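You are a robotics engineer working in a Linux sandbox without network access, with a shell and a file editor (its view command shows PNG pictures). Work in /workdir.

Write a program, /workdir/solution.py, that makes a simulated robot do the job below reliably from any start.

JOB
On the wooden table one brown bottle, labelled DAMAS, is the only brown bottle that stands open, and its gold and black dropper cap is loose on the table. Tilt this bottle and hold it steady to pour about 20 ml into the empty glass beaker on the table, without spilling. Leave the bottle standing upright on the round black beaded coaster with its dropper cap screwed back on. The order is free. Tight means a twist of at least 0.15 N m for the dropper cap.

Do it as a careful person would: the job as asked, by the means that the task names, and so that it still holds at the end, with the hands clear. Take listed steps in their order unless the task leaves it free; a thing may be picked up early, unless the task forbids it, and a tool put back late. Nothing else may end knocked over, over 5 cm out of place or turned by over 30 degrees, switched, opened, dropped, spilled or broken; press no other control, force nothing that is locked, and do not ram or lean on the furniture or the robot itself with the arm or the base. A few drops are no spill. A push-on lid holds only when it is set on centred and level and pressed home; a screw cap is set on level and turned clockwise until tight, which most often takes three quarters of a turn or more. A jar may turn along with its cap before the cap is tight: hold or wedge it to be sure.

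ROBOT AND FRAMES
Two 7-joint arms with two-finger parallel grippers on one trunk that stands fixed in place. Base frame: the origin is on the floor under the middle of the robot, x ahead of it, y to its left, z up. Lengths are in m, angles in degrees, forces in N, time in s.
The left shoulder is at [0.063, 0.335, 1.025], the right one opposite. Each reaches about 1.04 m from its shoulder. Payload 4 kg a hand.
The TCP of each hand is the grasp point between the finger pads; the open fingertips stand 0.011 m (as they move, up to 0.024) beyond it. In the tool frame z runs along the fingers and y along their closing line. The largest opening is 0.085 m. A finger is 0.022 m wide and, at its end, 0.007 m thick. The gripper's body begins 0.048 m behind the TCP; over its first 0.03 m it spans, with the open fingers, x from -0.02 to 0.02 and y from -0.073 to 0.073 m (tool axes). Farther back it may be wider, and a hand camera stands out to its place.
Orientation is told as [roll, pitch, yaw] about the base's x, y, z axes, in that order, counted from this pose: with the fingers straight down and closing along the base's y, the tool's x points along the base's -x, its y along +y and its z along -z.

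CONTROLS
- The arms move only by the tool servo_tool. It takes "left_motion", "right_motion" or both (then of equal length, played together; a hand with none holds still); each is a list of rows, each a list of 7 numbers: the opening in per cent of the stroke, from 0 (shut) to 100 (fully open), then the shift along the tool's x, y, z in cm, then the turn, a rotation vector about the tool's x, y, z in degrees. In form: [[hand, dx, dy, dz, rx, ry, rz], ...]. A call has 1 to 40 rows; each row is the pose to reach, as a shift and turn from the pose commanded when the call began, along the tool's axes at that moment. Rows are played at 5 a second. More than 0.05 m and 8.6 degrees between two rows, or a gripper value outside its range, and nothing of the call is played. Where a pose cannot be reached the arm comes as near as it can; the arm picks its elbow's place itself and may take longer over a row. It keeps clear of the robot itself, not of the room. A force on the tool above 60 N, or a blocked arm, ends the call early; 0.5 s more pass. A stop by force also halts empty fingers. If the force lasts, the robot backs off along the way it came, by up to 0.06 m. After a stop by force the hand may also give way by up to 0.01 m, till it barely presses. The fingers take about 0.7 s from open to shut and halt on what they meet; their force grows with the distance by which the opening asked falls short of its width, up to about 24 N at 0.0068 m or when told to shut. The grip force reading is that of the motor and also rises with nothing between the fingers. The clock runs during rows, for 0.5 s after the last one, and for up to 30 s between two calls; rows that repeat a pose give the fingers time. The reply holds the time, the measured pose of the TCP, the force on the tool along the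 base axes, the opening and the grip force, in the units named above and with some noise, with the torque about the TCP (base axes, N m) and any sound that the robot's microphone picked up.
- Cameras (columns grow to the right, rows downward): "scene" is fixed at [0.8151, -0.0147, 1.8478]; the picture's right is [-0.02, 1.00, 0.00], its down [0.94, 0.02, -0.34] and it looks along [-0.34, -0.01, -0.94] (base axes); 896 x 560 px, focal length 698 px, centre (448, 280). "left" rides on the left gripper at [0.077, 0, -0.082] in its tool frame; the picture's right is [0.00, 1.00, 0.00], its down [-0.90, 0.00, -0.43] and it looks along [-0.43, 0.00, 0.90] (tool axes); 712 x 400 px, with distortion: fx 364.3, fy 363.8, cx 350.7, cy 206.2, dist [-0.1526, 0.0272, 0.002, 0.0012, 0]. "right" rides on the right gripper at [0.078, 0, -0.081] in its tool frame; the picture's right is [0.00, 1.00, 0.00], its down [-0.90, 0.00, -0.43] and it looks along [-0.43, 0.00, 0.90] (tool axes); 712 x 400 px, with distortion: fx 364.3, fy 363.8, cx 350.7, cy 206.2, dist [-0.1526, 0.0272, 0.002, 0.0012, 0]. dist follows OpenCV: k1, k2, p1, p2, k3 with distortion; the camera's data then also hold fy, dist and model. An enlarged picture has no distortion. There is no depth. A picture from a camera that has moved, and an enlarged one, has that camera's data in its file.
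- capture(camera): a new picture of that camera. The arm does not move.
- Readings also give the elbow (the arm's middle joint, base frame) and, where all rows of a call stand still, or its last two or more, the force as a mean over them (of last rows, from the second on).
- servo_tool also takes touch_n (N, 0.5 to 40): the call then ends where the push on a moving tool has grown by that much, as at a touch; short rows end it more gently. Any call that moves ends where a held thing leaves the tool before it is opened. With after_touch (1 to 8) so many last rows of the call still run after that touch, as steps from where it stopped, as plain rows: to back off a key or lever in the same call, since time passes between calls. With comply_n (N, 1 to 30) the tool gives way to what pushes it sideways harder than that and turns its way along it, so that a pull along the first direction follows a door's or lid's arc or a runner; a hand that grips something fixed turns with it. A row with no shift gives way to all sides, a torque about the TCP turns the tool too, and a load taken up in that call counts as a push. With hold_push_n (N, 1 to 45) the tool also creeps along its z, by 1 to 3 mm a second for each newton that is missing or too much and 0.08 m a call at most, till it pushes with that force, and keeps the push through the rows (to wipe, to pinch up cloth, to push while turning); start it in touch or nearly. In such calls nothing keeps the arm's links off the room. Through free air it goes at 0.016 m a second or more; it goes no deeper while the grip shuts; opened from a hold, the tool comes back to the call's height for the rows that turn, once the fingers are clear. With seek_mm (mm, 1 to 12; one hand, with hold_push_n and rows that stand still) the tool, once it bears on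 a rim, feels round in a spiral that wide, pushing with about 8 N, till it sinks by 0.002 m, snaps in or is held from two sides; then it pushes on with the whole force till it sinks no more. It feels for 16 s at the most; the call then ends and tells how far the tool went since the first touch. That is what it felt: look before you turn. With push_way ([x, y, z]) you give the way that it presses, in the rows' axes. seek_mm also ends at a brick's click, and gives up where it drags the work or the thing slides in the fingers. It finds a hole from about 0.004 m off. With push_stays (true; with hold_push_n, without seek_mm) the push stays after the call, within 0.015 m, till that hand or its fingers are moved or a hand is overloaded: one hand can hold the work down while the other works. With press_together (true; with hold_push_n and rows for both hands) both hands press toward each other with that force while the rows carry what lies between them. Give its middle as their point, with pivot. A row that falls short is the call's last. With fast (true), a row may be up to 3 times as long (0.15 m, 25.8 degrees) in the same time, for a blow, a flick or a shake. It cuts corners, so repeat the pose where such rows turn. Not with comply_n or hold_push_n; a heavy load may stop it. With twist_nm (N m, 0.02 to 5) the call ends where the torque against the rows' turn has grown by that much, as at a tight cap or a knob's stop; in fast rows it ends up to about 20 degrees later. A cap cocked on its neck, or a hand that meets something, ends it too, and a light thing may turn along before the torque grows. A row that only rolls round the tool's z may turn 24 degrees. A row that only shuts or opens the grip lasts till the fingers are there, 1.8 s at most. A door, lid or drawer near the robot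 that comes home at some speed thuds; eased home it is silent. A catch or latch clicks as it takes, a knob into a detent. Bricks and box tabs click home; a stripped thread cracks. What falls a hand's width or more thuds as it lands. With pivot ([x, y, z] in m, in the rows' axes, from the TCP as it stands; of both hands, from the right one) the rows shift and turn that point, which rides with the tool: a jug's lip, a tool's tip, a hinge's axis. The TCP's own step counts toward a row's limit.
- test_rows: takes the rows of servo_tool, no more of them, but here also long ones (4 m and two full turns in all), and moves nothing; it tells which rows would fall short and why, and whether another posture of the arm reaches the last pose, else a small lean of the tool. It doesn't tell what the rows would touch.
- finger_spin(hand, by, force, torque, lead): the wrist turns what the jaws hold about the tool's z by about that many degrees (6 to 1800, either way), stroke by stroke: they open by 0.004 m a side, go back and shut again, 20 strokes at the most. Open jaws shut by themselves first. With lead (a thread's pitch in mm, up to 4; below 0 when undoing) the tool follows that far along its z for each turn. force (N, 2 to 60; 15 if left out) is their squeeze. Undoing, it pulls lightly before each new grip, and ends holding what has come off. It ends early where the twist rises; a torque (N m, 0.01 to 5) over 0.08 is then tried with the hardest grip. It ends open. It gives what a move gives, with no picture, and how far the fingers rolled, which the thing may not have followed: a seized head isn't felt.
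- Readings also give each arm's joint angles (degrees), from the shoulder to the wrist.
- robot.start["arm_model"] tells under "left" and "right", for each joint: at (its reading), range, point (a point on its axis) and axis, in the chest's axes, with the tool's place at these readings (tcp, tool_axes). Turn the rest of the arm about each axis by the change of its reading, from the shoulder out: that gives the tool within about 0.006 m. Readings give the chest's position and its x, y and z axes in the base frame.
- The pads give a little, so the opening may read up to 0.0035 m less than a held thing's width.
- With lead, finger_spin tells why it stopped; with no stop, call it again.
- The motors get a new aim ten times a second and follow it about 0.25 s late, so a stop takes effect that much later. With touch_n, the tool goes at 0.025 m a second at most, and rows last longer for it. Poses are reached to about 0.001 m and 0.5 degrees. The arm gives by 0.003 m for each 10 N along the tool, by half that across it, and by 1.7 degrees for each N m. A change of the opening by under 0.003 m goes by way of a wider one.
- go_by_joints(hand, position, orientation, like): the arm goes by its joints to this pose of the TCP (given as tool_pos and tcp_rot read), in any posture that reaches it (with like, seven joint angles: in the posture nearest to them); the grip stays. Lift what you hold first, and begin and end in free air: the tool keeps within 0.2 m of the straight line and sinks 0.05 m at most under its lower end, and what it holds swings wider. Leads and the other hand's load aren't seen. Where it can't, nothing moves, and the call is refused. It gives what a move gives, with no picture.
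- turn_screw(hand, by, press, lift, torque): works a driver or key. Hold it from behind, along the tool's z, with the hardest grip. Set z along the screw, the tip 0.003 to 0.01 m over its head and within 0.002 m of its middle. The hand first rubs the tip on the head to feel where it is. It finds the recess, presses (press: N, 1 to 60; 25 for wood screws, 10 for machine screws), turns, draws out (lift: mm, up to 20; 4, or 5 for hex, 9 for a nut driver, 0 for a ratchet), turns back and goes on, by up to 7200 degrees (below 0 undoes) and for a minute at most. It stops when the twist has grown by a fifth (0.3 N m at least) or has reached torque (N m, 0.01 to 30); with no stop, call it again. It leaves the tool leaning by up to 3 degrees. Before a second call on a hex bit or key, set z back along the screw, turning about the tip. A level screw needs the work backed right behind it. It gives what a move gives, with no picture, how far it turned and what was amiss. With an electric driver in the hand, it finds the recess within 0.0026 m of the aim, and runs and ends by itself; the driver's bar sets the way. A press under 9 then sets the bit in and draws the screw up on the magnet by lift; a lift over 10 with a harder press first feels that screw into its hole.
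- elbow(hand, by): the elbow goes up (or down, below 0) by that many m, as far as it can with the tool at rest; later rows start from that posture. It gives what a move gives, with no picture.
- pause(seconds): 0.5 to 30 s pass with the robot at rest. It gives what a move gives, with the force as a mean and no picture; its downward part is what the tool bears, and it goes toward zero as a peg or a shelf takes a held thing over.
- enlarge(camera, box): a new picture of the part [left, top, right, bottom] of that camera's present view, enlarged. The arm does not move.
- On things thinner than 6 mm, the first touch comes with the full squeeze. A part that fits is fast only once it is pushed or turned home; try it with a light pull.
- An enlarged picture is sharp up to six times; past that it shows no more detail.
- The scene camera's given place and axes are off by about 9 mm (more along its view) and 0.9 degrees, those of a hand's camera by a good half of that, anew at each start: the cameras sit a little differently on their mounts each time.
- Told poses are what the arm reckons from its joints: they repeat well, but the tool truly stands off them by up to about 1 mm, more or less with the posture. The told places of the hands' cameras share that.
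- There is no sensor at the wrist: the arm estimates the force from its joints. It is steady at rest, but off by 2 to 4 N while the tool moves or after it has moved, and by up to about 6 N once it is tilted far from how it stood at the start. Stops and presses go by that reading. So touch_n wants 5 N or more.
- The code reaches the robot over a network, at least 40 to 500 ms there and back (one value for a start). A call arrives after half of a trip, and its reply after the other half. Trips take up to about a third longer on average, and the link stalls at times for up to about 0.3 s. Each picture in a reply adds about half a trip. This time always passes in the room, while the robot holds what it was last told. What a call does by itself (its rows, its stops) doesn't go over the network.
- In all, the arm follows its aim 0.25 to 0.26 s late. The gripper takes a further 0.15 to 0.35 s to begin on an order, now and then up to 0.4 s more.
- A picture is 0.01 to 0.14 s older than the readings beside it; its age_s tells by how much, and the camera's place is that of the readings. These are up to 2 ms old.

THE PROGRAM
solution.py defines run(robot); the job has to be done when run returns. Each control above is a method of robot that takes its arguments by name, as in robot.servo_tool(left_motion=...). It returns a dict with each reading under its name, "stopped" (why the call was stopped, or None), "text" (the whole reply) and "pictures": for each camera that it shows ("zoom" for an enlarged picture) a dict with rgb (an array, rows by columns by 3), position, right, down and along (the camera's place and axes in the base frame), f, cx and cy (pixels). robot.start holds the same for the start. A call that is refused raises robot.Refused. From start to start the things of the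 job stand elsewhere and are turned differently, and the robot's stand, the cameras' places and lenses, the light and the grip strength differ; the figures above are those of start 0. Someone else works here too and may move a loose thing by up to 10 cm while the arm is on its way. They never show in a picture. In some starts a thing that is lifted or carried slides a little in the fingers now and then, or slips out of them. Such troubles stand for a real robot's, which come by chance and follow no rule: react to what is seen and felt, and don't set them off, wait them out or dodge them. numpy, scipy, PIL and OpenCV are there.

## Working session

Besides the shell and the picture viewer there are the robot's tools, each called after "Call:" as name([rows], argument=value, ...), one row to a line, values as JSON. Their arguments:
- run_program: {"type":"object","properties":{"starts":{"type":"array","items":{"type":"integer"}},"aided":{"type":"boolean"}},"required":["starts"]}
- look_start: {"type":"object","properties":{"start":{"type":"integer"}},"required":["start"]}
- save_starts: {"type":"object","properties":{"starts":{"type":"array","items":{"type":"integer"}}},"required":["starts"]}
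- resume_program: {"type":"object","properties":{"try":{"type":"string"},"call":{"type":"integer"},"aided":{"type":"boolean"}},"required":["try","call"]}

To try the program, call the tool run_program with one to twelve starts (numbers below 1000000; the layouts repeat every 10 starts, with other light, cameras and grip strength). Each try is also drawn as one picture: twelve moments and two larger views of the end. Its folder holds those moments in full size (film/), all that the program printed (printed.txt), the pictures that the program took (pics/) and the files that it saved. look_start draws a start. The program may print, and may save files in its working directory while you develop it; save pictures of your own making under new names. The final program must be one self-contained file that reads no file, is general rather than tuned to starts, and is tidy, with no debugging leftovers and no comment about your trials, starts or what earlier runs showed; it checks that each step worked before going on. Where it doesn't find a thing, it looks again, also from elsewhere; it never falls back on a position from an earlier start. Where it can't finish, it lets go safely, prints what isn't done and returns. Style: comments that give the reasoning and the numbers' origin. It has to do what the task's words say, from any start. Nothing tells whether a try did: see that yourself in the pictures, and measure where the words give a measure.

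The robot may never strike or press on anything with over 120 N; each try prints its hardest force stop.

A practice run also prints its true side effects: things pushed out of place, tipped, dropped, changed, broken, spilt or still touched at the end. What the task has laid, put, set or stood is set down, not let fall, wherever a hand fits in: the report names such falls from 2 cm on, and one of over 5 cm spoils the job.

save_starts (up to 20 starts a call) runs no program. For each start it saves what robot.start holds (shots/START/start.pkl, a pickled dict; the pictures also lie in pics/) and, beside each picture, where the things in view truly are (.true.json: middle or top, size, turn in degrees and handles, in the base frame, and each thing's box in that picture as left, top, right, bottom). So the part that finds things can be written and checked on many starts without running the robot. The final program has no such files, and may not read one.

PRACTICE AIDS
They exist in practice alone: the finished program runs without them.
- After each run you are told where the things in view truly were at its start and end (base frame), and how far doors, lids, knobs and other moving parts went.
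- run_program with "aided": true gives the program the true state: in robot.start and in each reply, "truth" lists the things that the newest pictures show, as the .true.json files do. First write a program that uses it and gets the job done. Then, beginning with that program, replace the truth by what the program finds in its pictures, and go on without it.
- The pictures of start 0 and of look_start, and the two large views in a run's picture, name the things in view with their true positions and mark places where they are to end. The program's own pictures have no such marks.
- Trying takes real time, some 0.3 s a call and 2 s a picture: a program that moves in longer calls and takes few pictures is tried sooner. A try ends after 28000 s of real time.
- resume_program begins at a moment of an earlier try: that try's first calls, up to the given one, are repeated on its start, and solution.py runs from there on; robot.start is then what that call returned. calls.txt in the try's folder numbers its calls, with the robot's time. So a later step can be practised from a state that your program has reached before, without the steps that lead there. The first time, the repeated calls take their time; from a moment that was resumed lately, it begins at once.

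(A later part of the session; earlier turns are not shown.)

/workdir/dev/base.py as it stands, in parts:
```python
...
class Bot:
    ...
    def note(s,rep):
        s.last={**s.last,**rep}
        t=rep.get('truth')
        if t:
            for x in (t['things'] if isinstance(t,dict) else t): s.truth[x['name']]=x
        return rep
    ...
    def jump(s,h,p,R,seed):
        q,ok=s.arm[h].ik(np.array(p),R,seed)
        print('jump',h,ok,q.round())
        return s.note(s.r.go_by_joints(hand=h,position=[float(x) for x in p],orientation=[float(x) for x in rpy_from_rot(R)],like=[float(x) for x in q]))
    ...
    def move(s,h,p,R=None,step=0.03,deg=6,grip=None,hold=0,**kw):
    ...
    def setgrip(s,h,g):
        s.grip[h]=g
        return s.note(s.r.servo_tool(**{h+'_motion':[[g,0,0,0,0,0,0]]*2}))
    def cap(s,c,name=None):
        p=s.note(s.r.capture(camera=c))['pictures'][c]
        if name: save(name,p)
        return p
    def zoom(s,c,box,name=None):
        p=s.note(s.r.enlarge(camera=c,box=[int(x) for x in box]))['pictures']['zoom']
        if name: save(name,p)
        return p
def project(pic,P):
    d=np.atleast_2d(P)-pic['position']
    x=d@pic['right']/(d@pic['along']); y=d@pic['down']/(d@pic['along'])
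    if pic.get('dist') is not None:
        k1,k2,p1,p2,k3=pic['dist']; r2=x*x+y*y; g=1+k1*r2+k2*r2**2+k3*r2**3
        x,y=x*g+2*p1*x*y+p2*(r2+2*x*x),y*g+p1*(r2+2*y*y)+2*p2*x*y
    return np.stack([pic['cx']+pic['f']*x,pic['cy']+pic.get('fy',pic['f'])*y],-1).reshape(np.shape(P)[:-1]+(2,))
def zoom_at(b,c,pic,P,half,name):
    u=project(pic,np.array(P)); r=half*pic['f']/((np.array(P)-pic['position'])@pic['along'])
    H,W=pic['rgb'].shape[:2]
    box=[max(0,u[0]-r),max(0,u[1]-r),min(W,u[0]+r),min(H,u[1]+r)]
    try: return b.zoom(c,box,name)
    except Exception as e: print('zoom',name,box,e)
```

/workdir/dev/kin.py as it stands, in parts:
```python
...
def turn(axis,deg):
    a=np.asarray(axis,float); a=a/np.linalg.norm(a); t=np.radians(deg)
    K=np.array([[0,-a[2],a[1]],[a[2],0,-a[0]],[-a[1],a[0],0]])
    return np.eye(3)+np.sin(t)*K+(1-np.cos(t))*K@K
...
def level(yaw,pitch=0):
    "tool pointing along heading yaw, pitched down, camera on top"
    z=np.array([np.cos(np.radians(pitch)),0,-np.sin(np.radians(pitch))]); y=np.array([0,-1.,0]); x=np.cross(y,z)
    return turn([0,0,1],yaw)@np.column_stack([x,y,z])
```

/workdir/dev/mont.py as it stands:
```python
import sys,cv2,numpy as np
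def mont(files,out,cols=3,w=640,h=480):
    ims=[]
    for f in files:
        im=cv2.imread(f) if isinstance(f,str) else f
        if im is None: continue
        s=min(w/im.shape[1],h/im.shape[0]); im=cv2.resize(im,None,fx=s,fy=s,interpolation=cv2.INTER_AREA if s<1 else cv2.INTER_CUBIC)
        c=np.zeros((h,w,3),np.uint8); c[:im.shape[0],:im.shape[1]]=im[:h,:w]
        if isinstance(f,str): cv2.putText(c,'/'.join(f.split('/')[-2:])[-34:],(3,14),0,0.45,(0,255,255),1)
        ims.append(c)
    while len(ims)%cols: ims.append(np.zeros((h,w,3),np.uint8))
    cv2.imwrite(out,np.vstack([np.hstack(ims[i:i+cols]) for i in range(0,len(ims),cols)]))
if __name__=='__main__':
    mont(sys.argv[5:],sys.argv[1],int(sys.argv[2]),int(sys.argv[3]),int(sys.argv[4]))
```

Call:
run_program(starts=[0], aided=true)

```text
start 0: the program ran to its end; ended at 115 s after 108 calls; force stops 0; side effects: spilled 23 ml or g; essence damas/cap is still touched; something was spilt; essence damas/cap does not stay where it was left; picture: runs/004_start0/film.png
truly, at the start (base frame, m): dropper bottle middle [0.77, 0.05, 1.003], turned -90.0 degrees; glass beaker middle [0.679, -0.158, 0.977], turned -172.0 degrees; beaded black coaster middle [0.601, -0.026, 0.951], turned 81.0 degrees; dropper cap middle [0.677, 0.11, 0.955], turned -90.0 degrees
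truly, at the end (base frame, m): dropper bottle middle [0.771, 0.05, 1.003], turned -91.0 degrees; glass beaker middle [0.736, -0.134, 0.977], turned -169.0 degrees; beaded black coaster middle [0.601, -0.026, 0.951], turned 81.0 degrees; dropper cap middle [0.637, 0.129, 0.97], turned -84.0 degrees; small glass funnel middle [0.856, 0.166, 0.985], turned -90.0 degrees; short plastic pipette middle [0.8, 0.231, 0.945], turned 178.0 degrees; long glass funnel middle [0.925, 0.163, 1.045], turned -90.0 degrees; short plastic pipette middle [0.833, -0.244, 0.945], turned 16.0 degrees; short plastic pipette middle [0.876, -0.247, 0.945], turned 6.0 degrees; long plastic pipette middle [0.775, 0.296, 0.947], turned -177.0 degrees; small glass funnel middle [0.925, -0.089, 0.985], turned -90.0 degrees; long glass funnel middle [0.915, -0.151, 1.043], turned -90.0 degrees; plastic measuring cylinder middle [1.035, -0.09, 1.04], turned 90.0 degrees; plastic measuring cylinder middle [1.105, 0.176, 1.04], turned 82.0 degrees; diploma card middle [1.035, -0.262, 0.94], turned -2.0 degrees; small measuring cylinder middle [1.085, -0.133, 1.004], turned 30.0 degrees
90_1 80.8
p90_2 82.5
p90_3 84.1
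p90_4 86.9
p90_5 89.6
p90_6 92.2
p90_7 94.9
q 98.9
q2 113.2
[{'name': 'dropper bottle', 'centre': [0.771, 0.05, 1.003], 'size': [0.048, 0.048, 0.127], 'yaw': -91.0, 'tilt': 0, 'foot_top_z': [0.94, 1.067]}, {'name': 'glass beaker', 'centre': [0.736, -0.134, 0.977], 'size': [0.054, 0.054, 0.073], 'yaw': -169.0, 'tilt': 0, 'foot_top_z': [0.94, 1.013]}, {'name': 'beaded black coaster', 'centre': [0.601, -0.026, 0.951], 'size': [0.125, 0.125, 0.021], 'yaw': 81.0, 'tilt': 0, 'foot_top_z': [0.94, 0.961]}, {'name': 'dropper cap', 'centre': [0.637, 0.129, 0.97], 'size': [0.029, 0.029, 0.131], 'yaw': -84.0, 'tilt': 113, 'foot_top_z': [0.926, 1.015]}, {'name': 'small glass funnel', 'centre': [0.856, 0.166, 0.985], 'size': [0.048, 0.045, 0.09], 'yaw': -90.0, 'tilt': 180, 'foot_top_z': [0.94, 1.03]}, {'name': 'short plastic pipette', 'centre': [0.8, 0.231, 0.945], 'size': [0.013, 0.013, 0.156], 'yaw': 178.0, 'tilt': 88, 'foot_top_z': [0.934, 0.956]}, {'name': 'long glass funnel', 'centre': [0.925, 0.163, 1.045], 'size': [0.075, 0.071, 0.21], 'yaw': -90.0, 'tilt': 180, 'foot_top_z': [0.94, 1.15]}, {'name': 'short plastic pipette', 'centre': [0.833, -0.244, 0.945], 'size': [0.013, 0.013, 0.156], 'yaw': 16.0, 'tilt': 88, 'foot_top_z': [0.934, 0.956]}, {'name': 'short plastic pipette', 'centre': [0.876, -0.247, 0.945], 'size': [0.013, 0.013, 0.156], 'yaw': 6.0, 'tilt': 88, 'foot_top_z': [0.934, 0.956]}, {'name': 'long plastic pipette', 'centre': [0.775, 0.296, 0.947], 'size': [0.02, 0.02, 0.299], 'yaw': -177.0, 'tilt': 89, 'foot_top_z': [0.93, 0.963]}, {'name': 'small glass funnel', 'centre': [0.925, -0.089, 0.985], 'size': [0.048, 0.045, 0.09], 'yaw': -90.0, 'tilt': 180, 'foot_top_z': [0.94, 1.03]}, {'name': 'long glass funnel', 'centre': [0.915, -0.151, 1.043], 'size': [0.075, 0.071, 0.207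], 'yaw': -90.0, 'tilt': 180, 'foot_top_z': [0.94, 1.147]}, {'name': 'plastic measuring cylinder', 'centre': [1.035, -0.09, 1.04], 'size': [0.069, 0.06, 0.2], 'yaw': 90.0, 'tilt': 0, 'foot_top_z': [0.94, 1.14]}, {'name': 'plastic measuring cylinder', 'centre': [1.105, 0.176, 1.04], 'size': [0.069, 0.06, 0.2], 'yaw': 82.0, 'tilt': 0, 'foot_top_z': [0.94, 1.14]}, {'name': 'diploma card', 'centre': [1.035, -0.262, 0.94], 'size': [0.205, 0.147, 0.001], 'yaw': -2.0, 'tilt': 0, 'foot_top_z': [0.94, 0.941]}, {'name': 'small measuring cylinder', 'centre': [1.085, -0.133, 1.004], 'size': [0.043, 0.038, 0.128], 'yaw': 30.0, 'tilt': 0, 'foot_top_z': [0.94, 1.068]}]
```

```bash
cd /workdir/runs/004_start0; cut -c1-330 printed.txt | head -8;  python3 /workdir/dev/mont.py /tmp/a.png 3 640 360 side.png r50.png s50.png w84.png w88.png l88.png p84_3.png p88_3.png hi.png
```

```text
jump left True [ 18.  24.   2. 124.  10. -54.  -6.]
jump right True [-20.  25.   2.  93. 104. -74. 115.]
p78_0 41.8
p80_0 44.8
p82_0 47.6
p82_1 49.3
p82_2 51.0
p82_3 52.6
```

View /tmp/a.png

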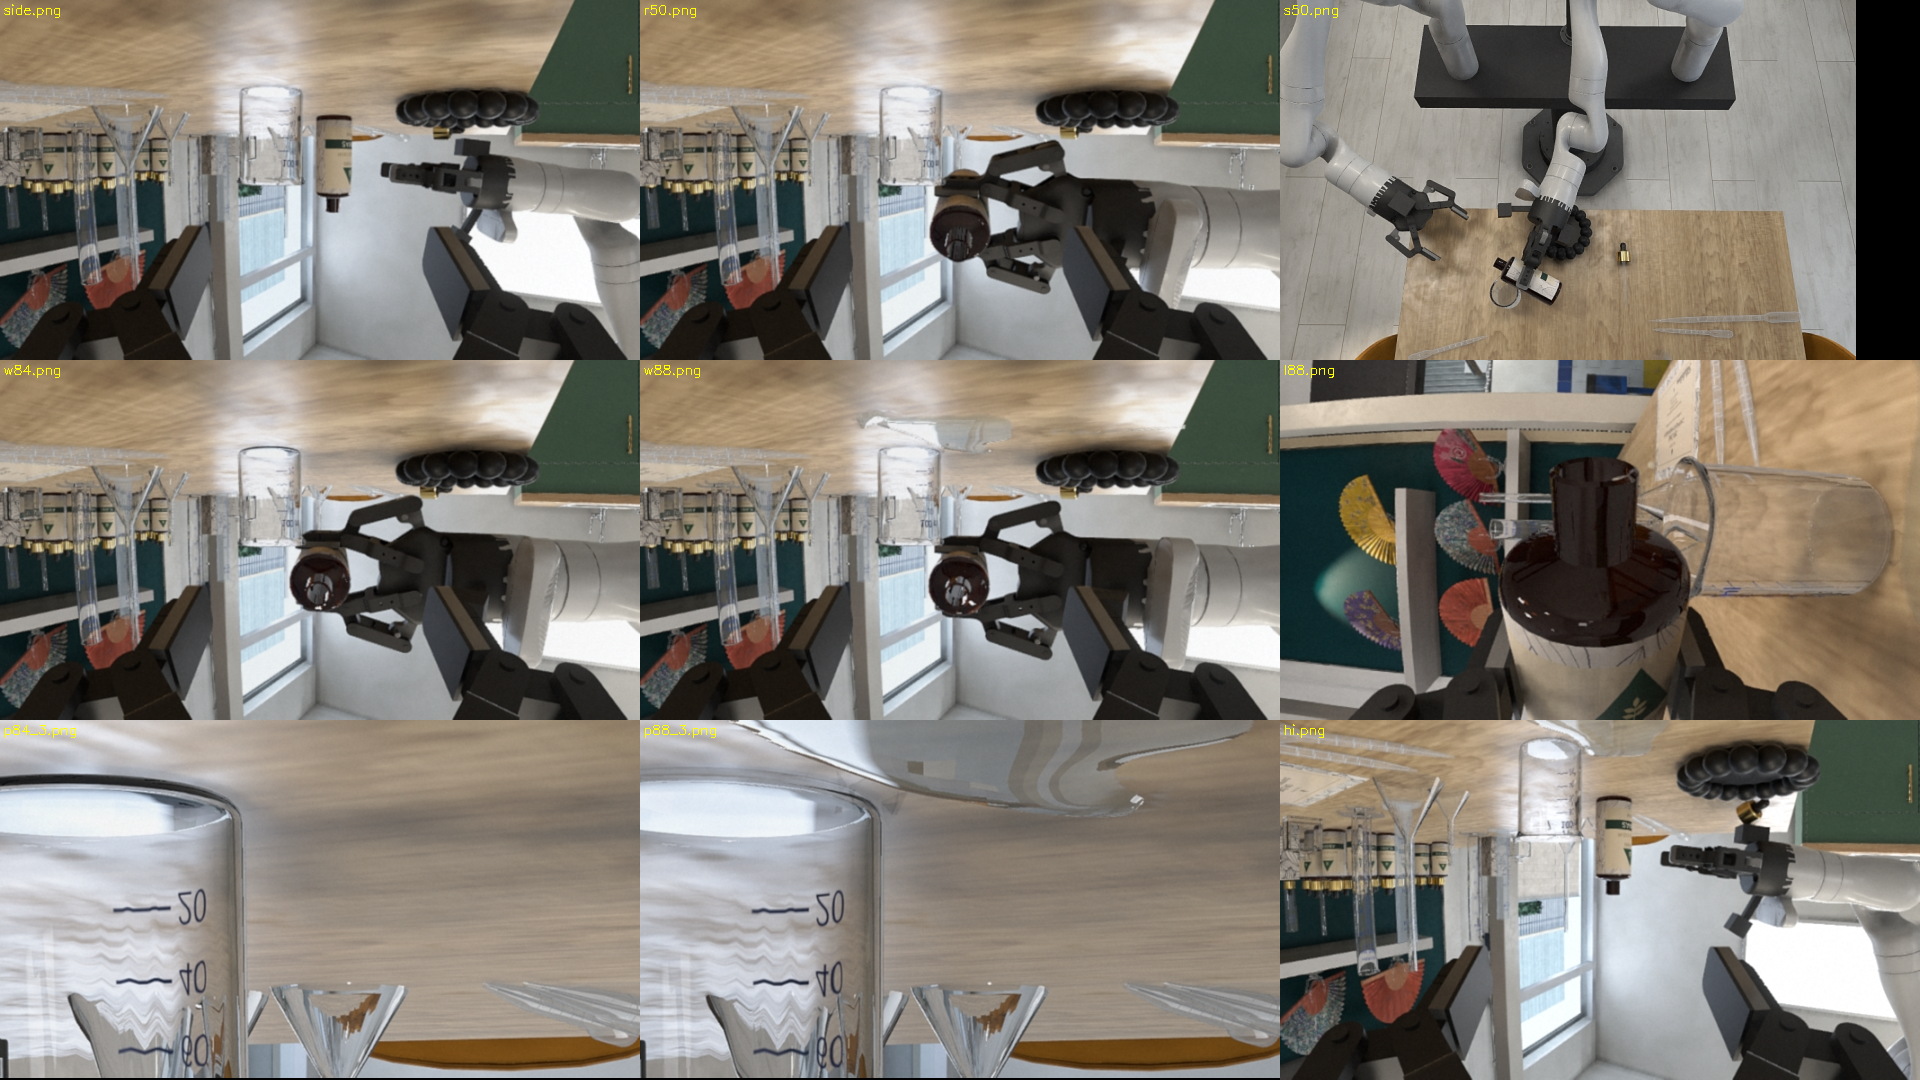

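View /workdir/runs/004_start0/film.png

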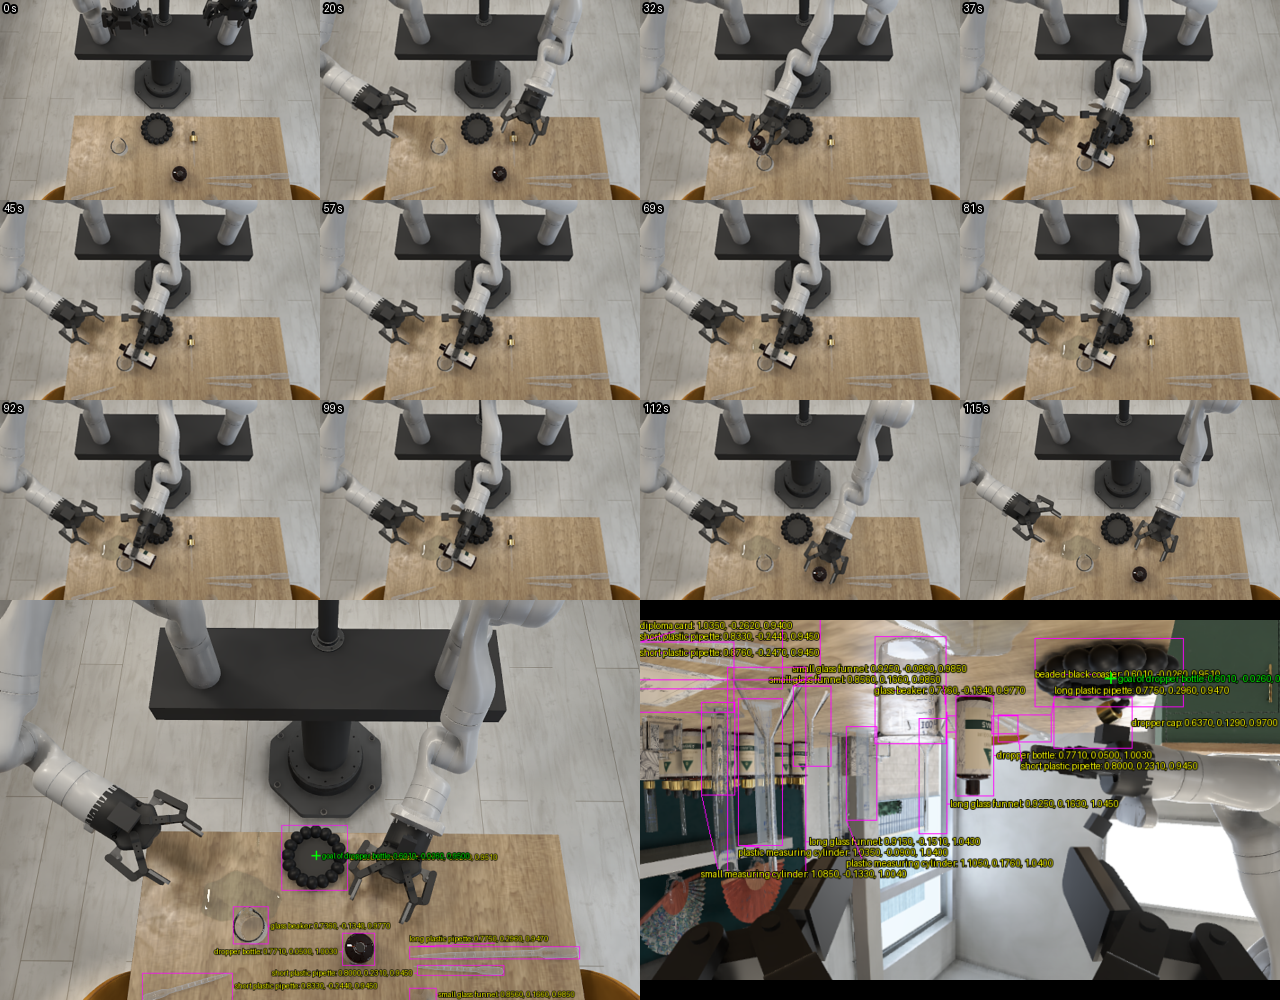

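```bash
cd /workdir; cat > dev/e2.py <<'E'
def run(robot):
    b=Bot(robot)
    T=b.truth
    Z=0.94
    def fresh():
        b.cap('scene')
        return np.array(T['dropper bottle']['centre']),np.array(T['glass beaker']['centre'])
    B,K=fresh()
    seed=[30,50,0,120,0,-60,0]
    psi=-25; R=level(psi,10); hg=0.07
    G=np.array([B[0],B[1],Z+hg])
    b.jump('left',G-R[:,2]*0.12+[0,0,0.1],R,seed)
    R2=level(60,20)@turn([0,0,1],180)
    cam=np.array([0.078,0,-0.081])
    W=np.r_[K[:2],Z+0.045]-level(60,0)[:,2]*0.2-R2@cam
    b.jump('right',W+[0,0,0.12],R2,[-20,30,0,120,70,-70,140])
    for nm,RR,g in (('g0',level(-30,0),100),('g1',level(-30,0)@turn([0,0,1],90),100),('g2',level(-30,0)@turn([0,0,1],90),55),('g3',level(-30,0)@turn([0,0,1],90),30)):
        b.move('left',[0.75,-0.02,1.16],RR,grip=g,hold=4)
        p=b.cap('right'); pp,RR=b.pose('left')
        zoom_at(b,'right',p,pp-RR[:,2]*0.1,0.15,nm); pickle.dump((pp,RR),open(nm+'_pose.pkl','wb'))
    B,K=fresh();G=np.array([B[0],B[1],Z+hg])
    b.move('left',G-R[:,2]*0.08+[0,0,0.1],R,grip=100)
    b.move('left',G-R[:,2]*0.06)
    b.move('left',G,step=0.015)
    rep=b.setgrip('left',0)
    b.move('left',G+[0,0,0.09],step=0.015)
    f=np.array([np.cos(np.radians(psi)),np.sin(np.radians(psi)),0]); u=np.cross(f,[0,0,1])
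    def pose(th):
        Q=turn(f,th)
        lip=np.r_[K[:2],Z+0.073]-0.008*u+[0,0,0.025+0.127*max(0,np.cos(np.radians(th))-0.15)]
        return lip-Q@(np.array([0,0,0.127-hg])+0.0095*u),Q@R
    b.move('left',*pose(0),step=0.015)
    B,K=fresh(); print(K)
    W=np.r_[K[:2],Z+0.045]-level(60,0)[:,2]*0.2-R2@cam
    b.move('right',W)
    for th in (20,40,60,76): b.move('left',*pose(th),deg=4)
    p=b.cap('right','r50'); b.cap('left','l50'); b.cap('scene','s50'); print(T['glass beaker'])
    def look(n):
        u=project(p,np.r_[K[:2],Z+0.018]); r=0.045*p['f']/0.2
        b.zoom('right',[u[0]-r,u[1]-r*400/712,u[0]+r,u[1]+r*400/712],n)
        print(n,b.last['time_s'])
    for th in (80,82,84,86,88,90):
        b.move('left',*pose(th),deg=1)
        for k in range(4 if th>82 else 1):
            rep=b.note(robot.pause(seconds=1))
            look('p%02d_%d'%(th,k))
        b.cap('right','w%d'%th)
        b.cap('left','l%d'%th)
    for k in range(4):
        rep=b.note(robot.pause(seconds=2))
        look('p90_%d'%(4+k))
    for th in (76,): b.move('left',*pose(th),deg=4)
    b.note(robot.pause(seconds=2)); look('q')
    for th in (60,40,20,0): b.move('left',*pose(th),deg=4)
    b.move('left',G+[0,0,0.09]); b.move('left',G,step=0.01); b.setgrip('left',100); b.move('left',G-R[:,2]*0.06+[0,0,0.03])
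    look('q2')
    b.move('right',W+[0,0,0.05]); p=b.cap('right','hi');zoom_at(b,'right',p,K-[0,0,0.02],0.03,'end1')
    p=b.cap('left','hil');zoom_at(b,'left',p,K-[0,0,0.02],0.03,'end2')
    p=b.cap('scene');zoom_at(b,'scene',p,K-[0,0,0.02],0.05,'end3')
    print(b.last['truth'][:2])
E
cat dev/kin.py dev/base.py dev/e2.py > solution.py
```

```text
(no output)
```

Call:
run_program(starts=[0], aided=true)

```text
start 0: the program ran to its end; ended at 120 s after 112 calls; force stops 0; side effects: none; picture: runs/005_start0/film.png
truly, at the start (base frame, m): dropper bottle middle [0.77, 0.05, 1.003], turned -90.0 degrees; glass beaker middle [0.679, -0.158, 0.977], turned -172.0 degrees; beaded black coaster middle [0.601, -0.026, 0.951], turned 81.0 degrees; dropper cap middle [0.677, 0.11, 0.955], turned -90.0 degrees
truly, at the end (base frame, m): dropper bottle middle [0.771, 0.051, 1.003], turned -91.0 degrees; glass beaker middle [0.679, -0.158, 0.977], turned -172.0 degrees; beaded black coaster middle [0.601, -0.026, 0.951], turned 81.0 degrees; dropper cap middle [0.677, 0.11, 0.955], turned -90.0 degrees; small glass funnel middle [0.856, 0.166, 0.985], turned -90.0 degrees; short plastic pipette middle [0.8, 0.231, 0.945], turned 178.0 degrees; long glass funnel middle [0.925, 0.163, 1.045], turned -90.0 degrees; short plastic pipette middle [0.833, -0.244, 0.945], turned 16.0 degrees; small glass funnel middle [0.925, -0.089, 0.985], turned -90.0 degrees; short plastic pipette middle [0.876, -0.247, 0.945], turned 6.0 degrees; long plastic pipette middle [0.775, 0.296, 0.947], turned -177.0 degrees; long glass funnel middle [0.915, -0.151, 1.043], turned -90.0 degrees; plastic measuring cylinder middle [1.035, -0.09, 1.04], turned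 90.0 degrees; plastic measuring cylinder middle [1.105, 0.176, 1.04], turned 82.0 degrees; small measuring cylinder middle [1.085, -0.133, 1.004], turned 30.0 degrees; diploma card middle [1.035, -0.262, 0.94], turned -2.0 degrees
jump left True [ 17.  19.   1. 120.  13. -40.  -8.]
jump right True [-20.  25.   2.  93. 104. -74. 115.]
[ 0.679 -0.158  0.977]
{'name': 'glass beaker', 'centre': [0.679, -0.158, 0.977], 'size': [0.054, 0.054, 0.073], 'yaw': -172.0, 'tilt': 0, 'foot_top_z': [0.94, 1.013]}
p80_0 55.6
p82_0 58.6
p84_0 61.4
p84_1 63.1
p84_2 64.8
p84_3 66.6
p86_0 69.6
p86_1 71.3
p86_2 72.9
p86_3 74.6
p88_0 77.4
p88_1 79.0
p88_2 80.7
p88_3 82.3
p90_0 85.3
p90_1 87.0
p90_2 88.6
p90_3 90.3
p90_4 93.1
p90_5 95.7
p90_6 98.4
p90_7 101.0
q 105.0
q2 118.7
[{'name': 'dropper bottle', 'centre': [0.771, 0.051, 1.003], 'size': [0.048, 0.048, 0.127], 'yaw': -91.0, 'tilt': 0, 'foot_top_z': [0.94, 1.067]}, {'name': 'glass beaker', 'centre': [0.679, -0.158, 0.977], 'size': [0.054, 0.054, 0.073], 'yaw': -172.0, 'tilt': 0, 'foot_top_z': [0.94, 1.013]}]
```

```bash
cd /workdir/runs/005_start0; python3 - <<'E'
import sys; sys.path.insert(0,'/workdir/dev')
from mont import *
fs='p82_0 p84_3 p86_0 p86_3 p88_0 p88_3 p90_0 p90_3 p90_7 q q2 end1 w88 l88 end2'.split()
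ims=[]
for f in fs:
    im=cv2.imread(f+'.png')
    if f[0] not in 'l' and f!='end2': im=im[::-1,::-1].copy()
    cv2.putText(im,f,(5,20),0,0.7,(0,255,255),2); ims.append(im)
mont(ims,'/tmp/a.png',3,640,360)
E
cat > /workdir/dev/util.py <<'E'
import numpy as np,cv2,pickle,json,os,sys
sys.path.insert(0,'/workdir/dev')
exec(open('/workdir/dev/kin.py').read()); exec(open('/workdir/dev/base.py').read())
from mont import mont
np.set_printoptions(precision=4,suppress=True,linewidth=170)
def load(n):
    if os.path.exists(n+'.pkl'): p=pickle.load(open(n+'.pkl','rb'))
    else: p={k:(np.array(v) if isinstance(v,list) else v) for k,v in json.load(open(n+'.json')).items()}
    p['rgb']=cv2.cvtColor(cv2.imread(n+'.png'),cv2.COLOR_BGR2RGB); return p
def ortho(pic,O,a,b,ra,rb,res):
    A,B=np.meshgrid(np.arange(ra[0],ra[1],res),np.arange(rb[1],rb[0],-res))
    u=project(pic,(O+A[...,None]*a+B[...,None]*b).reshape(-1,3)).reshape(A.shape+(2,)).astype(np.float32)
    return cv2.remap(pic['rgb'],u[...,0]-0.5,u[...,1]-0.5,cv2.INTER_CUBIC)[...,::-1].copy()
def grid(im,ra,rb,res,step=0.01):
    for a in np.arange(np.ceil(ra[0]/step)*step,ra[1],step):
        x=int(round((a-ra[0])/res)); im[::4,min(x,im.shape[1]-1)]=(0,255,0); cv2.putText(im,'%d'%round(a*1000),(x,10),0,0.33,(0,0,255),1)
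    for b in np.arange(np.ceil(rb[0]/step)*step,rb[1],step):
        y=int(round((rb[1]-b)/res)); im[min(y,im.shape[0]-1),::4]=(0,255,0); cv2.putText(im,'%d'%round(b*1000),(0,y),0,0.33,(0,0,255),1)
    return im
E
python3 - <<'E'
import sys; sys.path.insert(0,'/workdir/dev')
from util import *
ims=[]
for n in ('g0','g1','g2','g3'):
    p=load(n); pp,R=pickle.load(open(n+'_pose.pkl','rb'))
    ra=(-0.3,0.04); rb=(-0.11,0.11)
    ims.append(grid(ortho(p,pp,R[:,2],R[:,0] if n=='g0' else R[:,1],ra,rb,0.0004),ra,rb,0.0004,0.02))
mont(ims,'/tmp/b.png',2,850,550)
E
```

```text
(no output)
```

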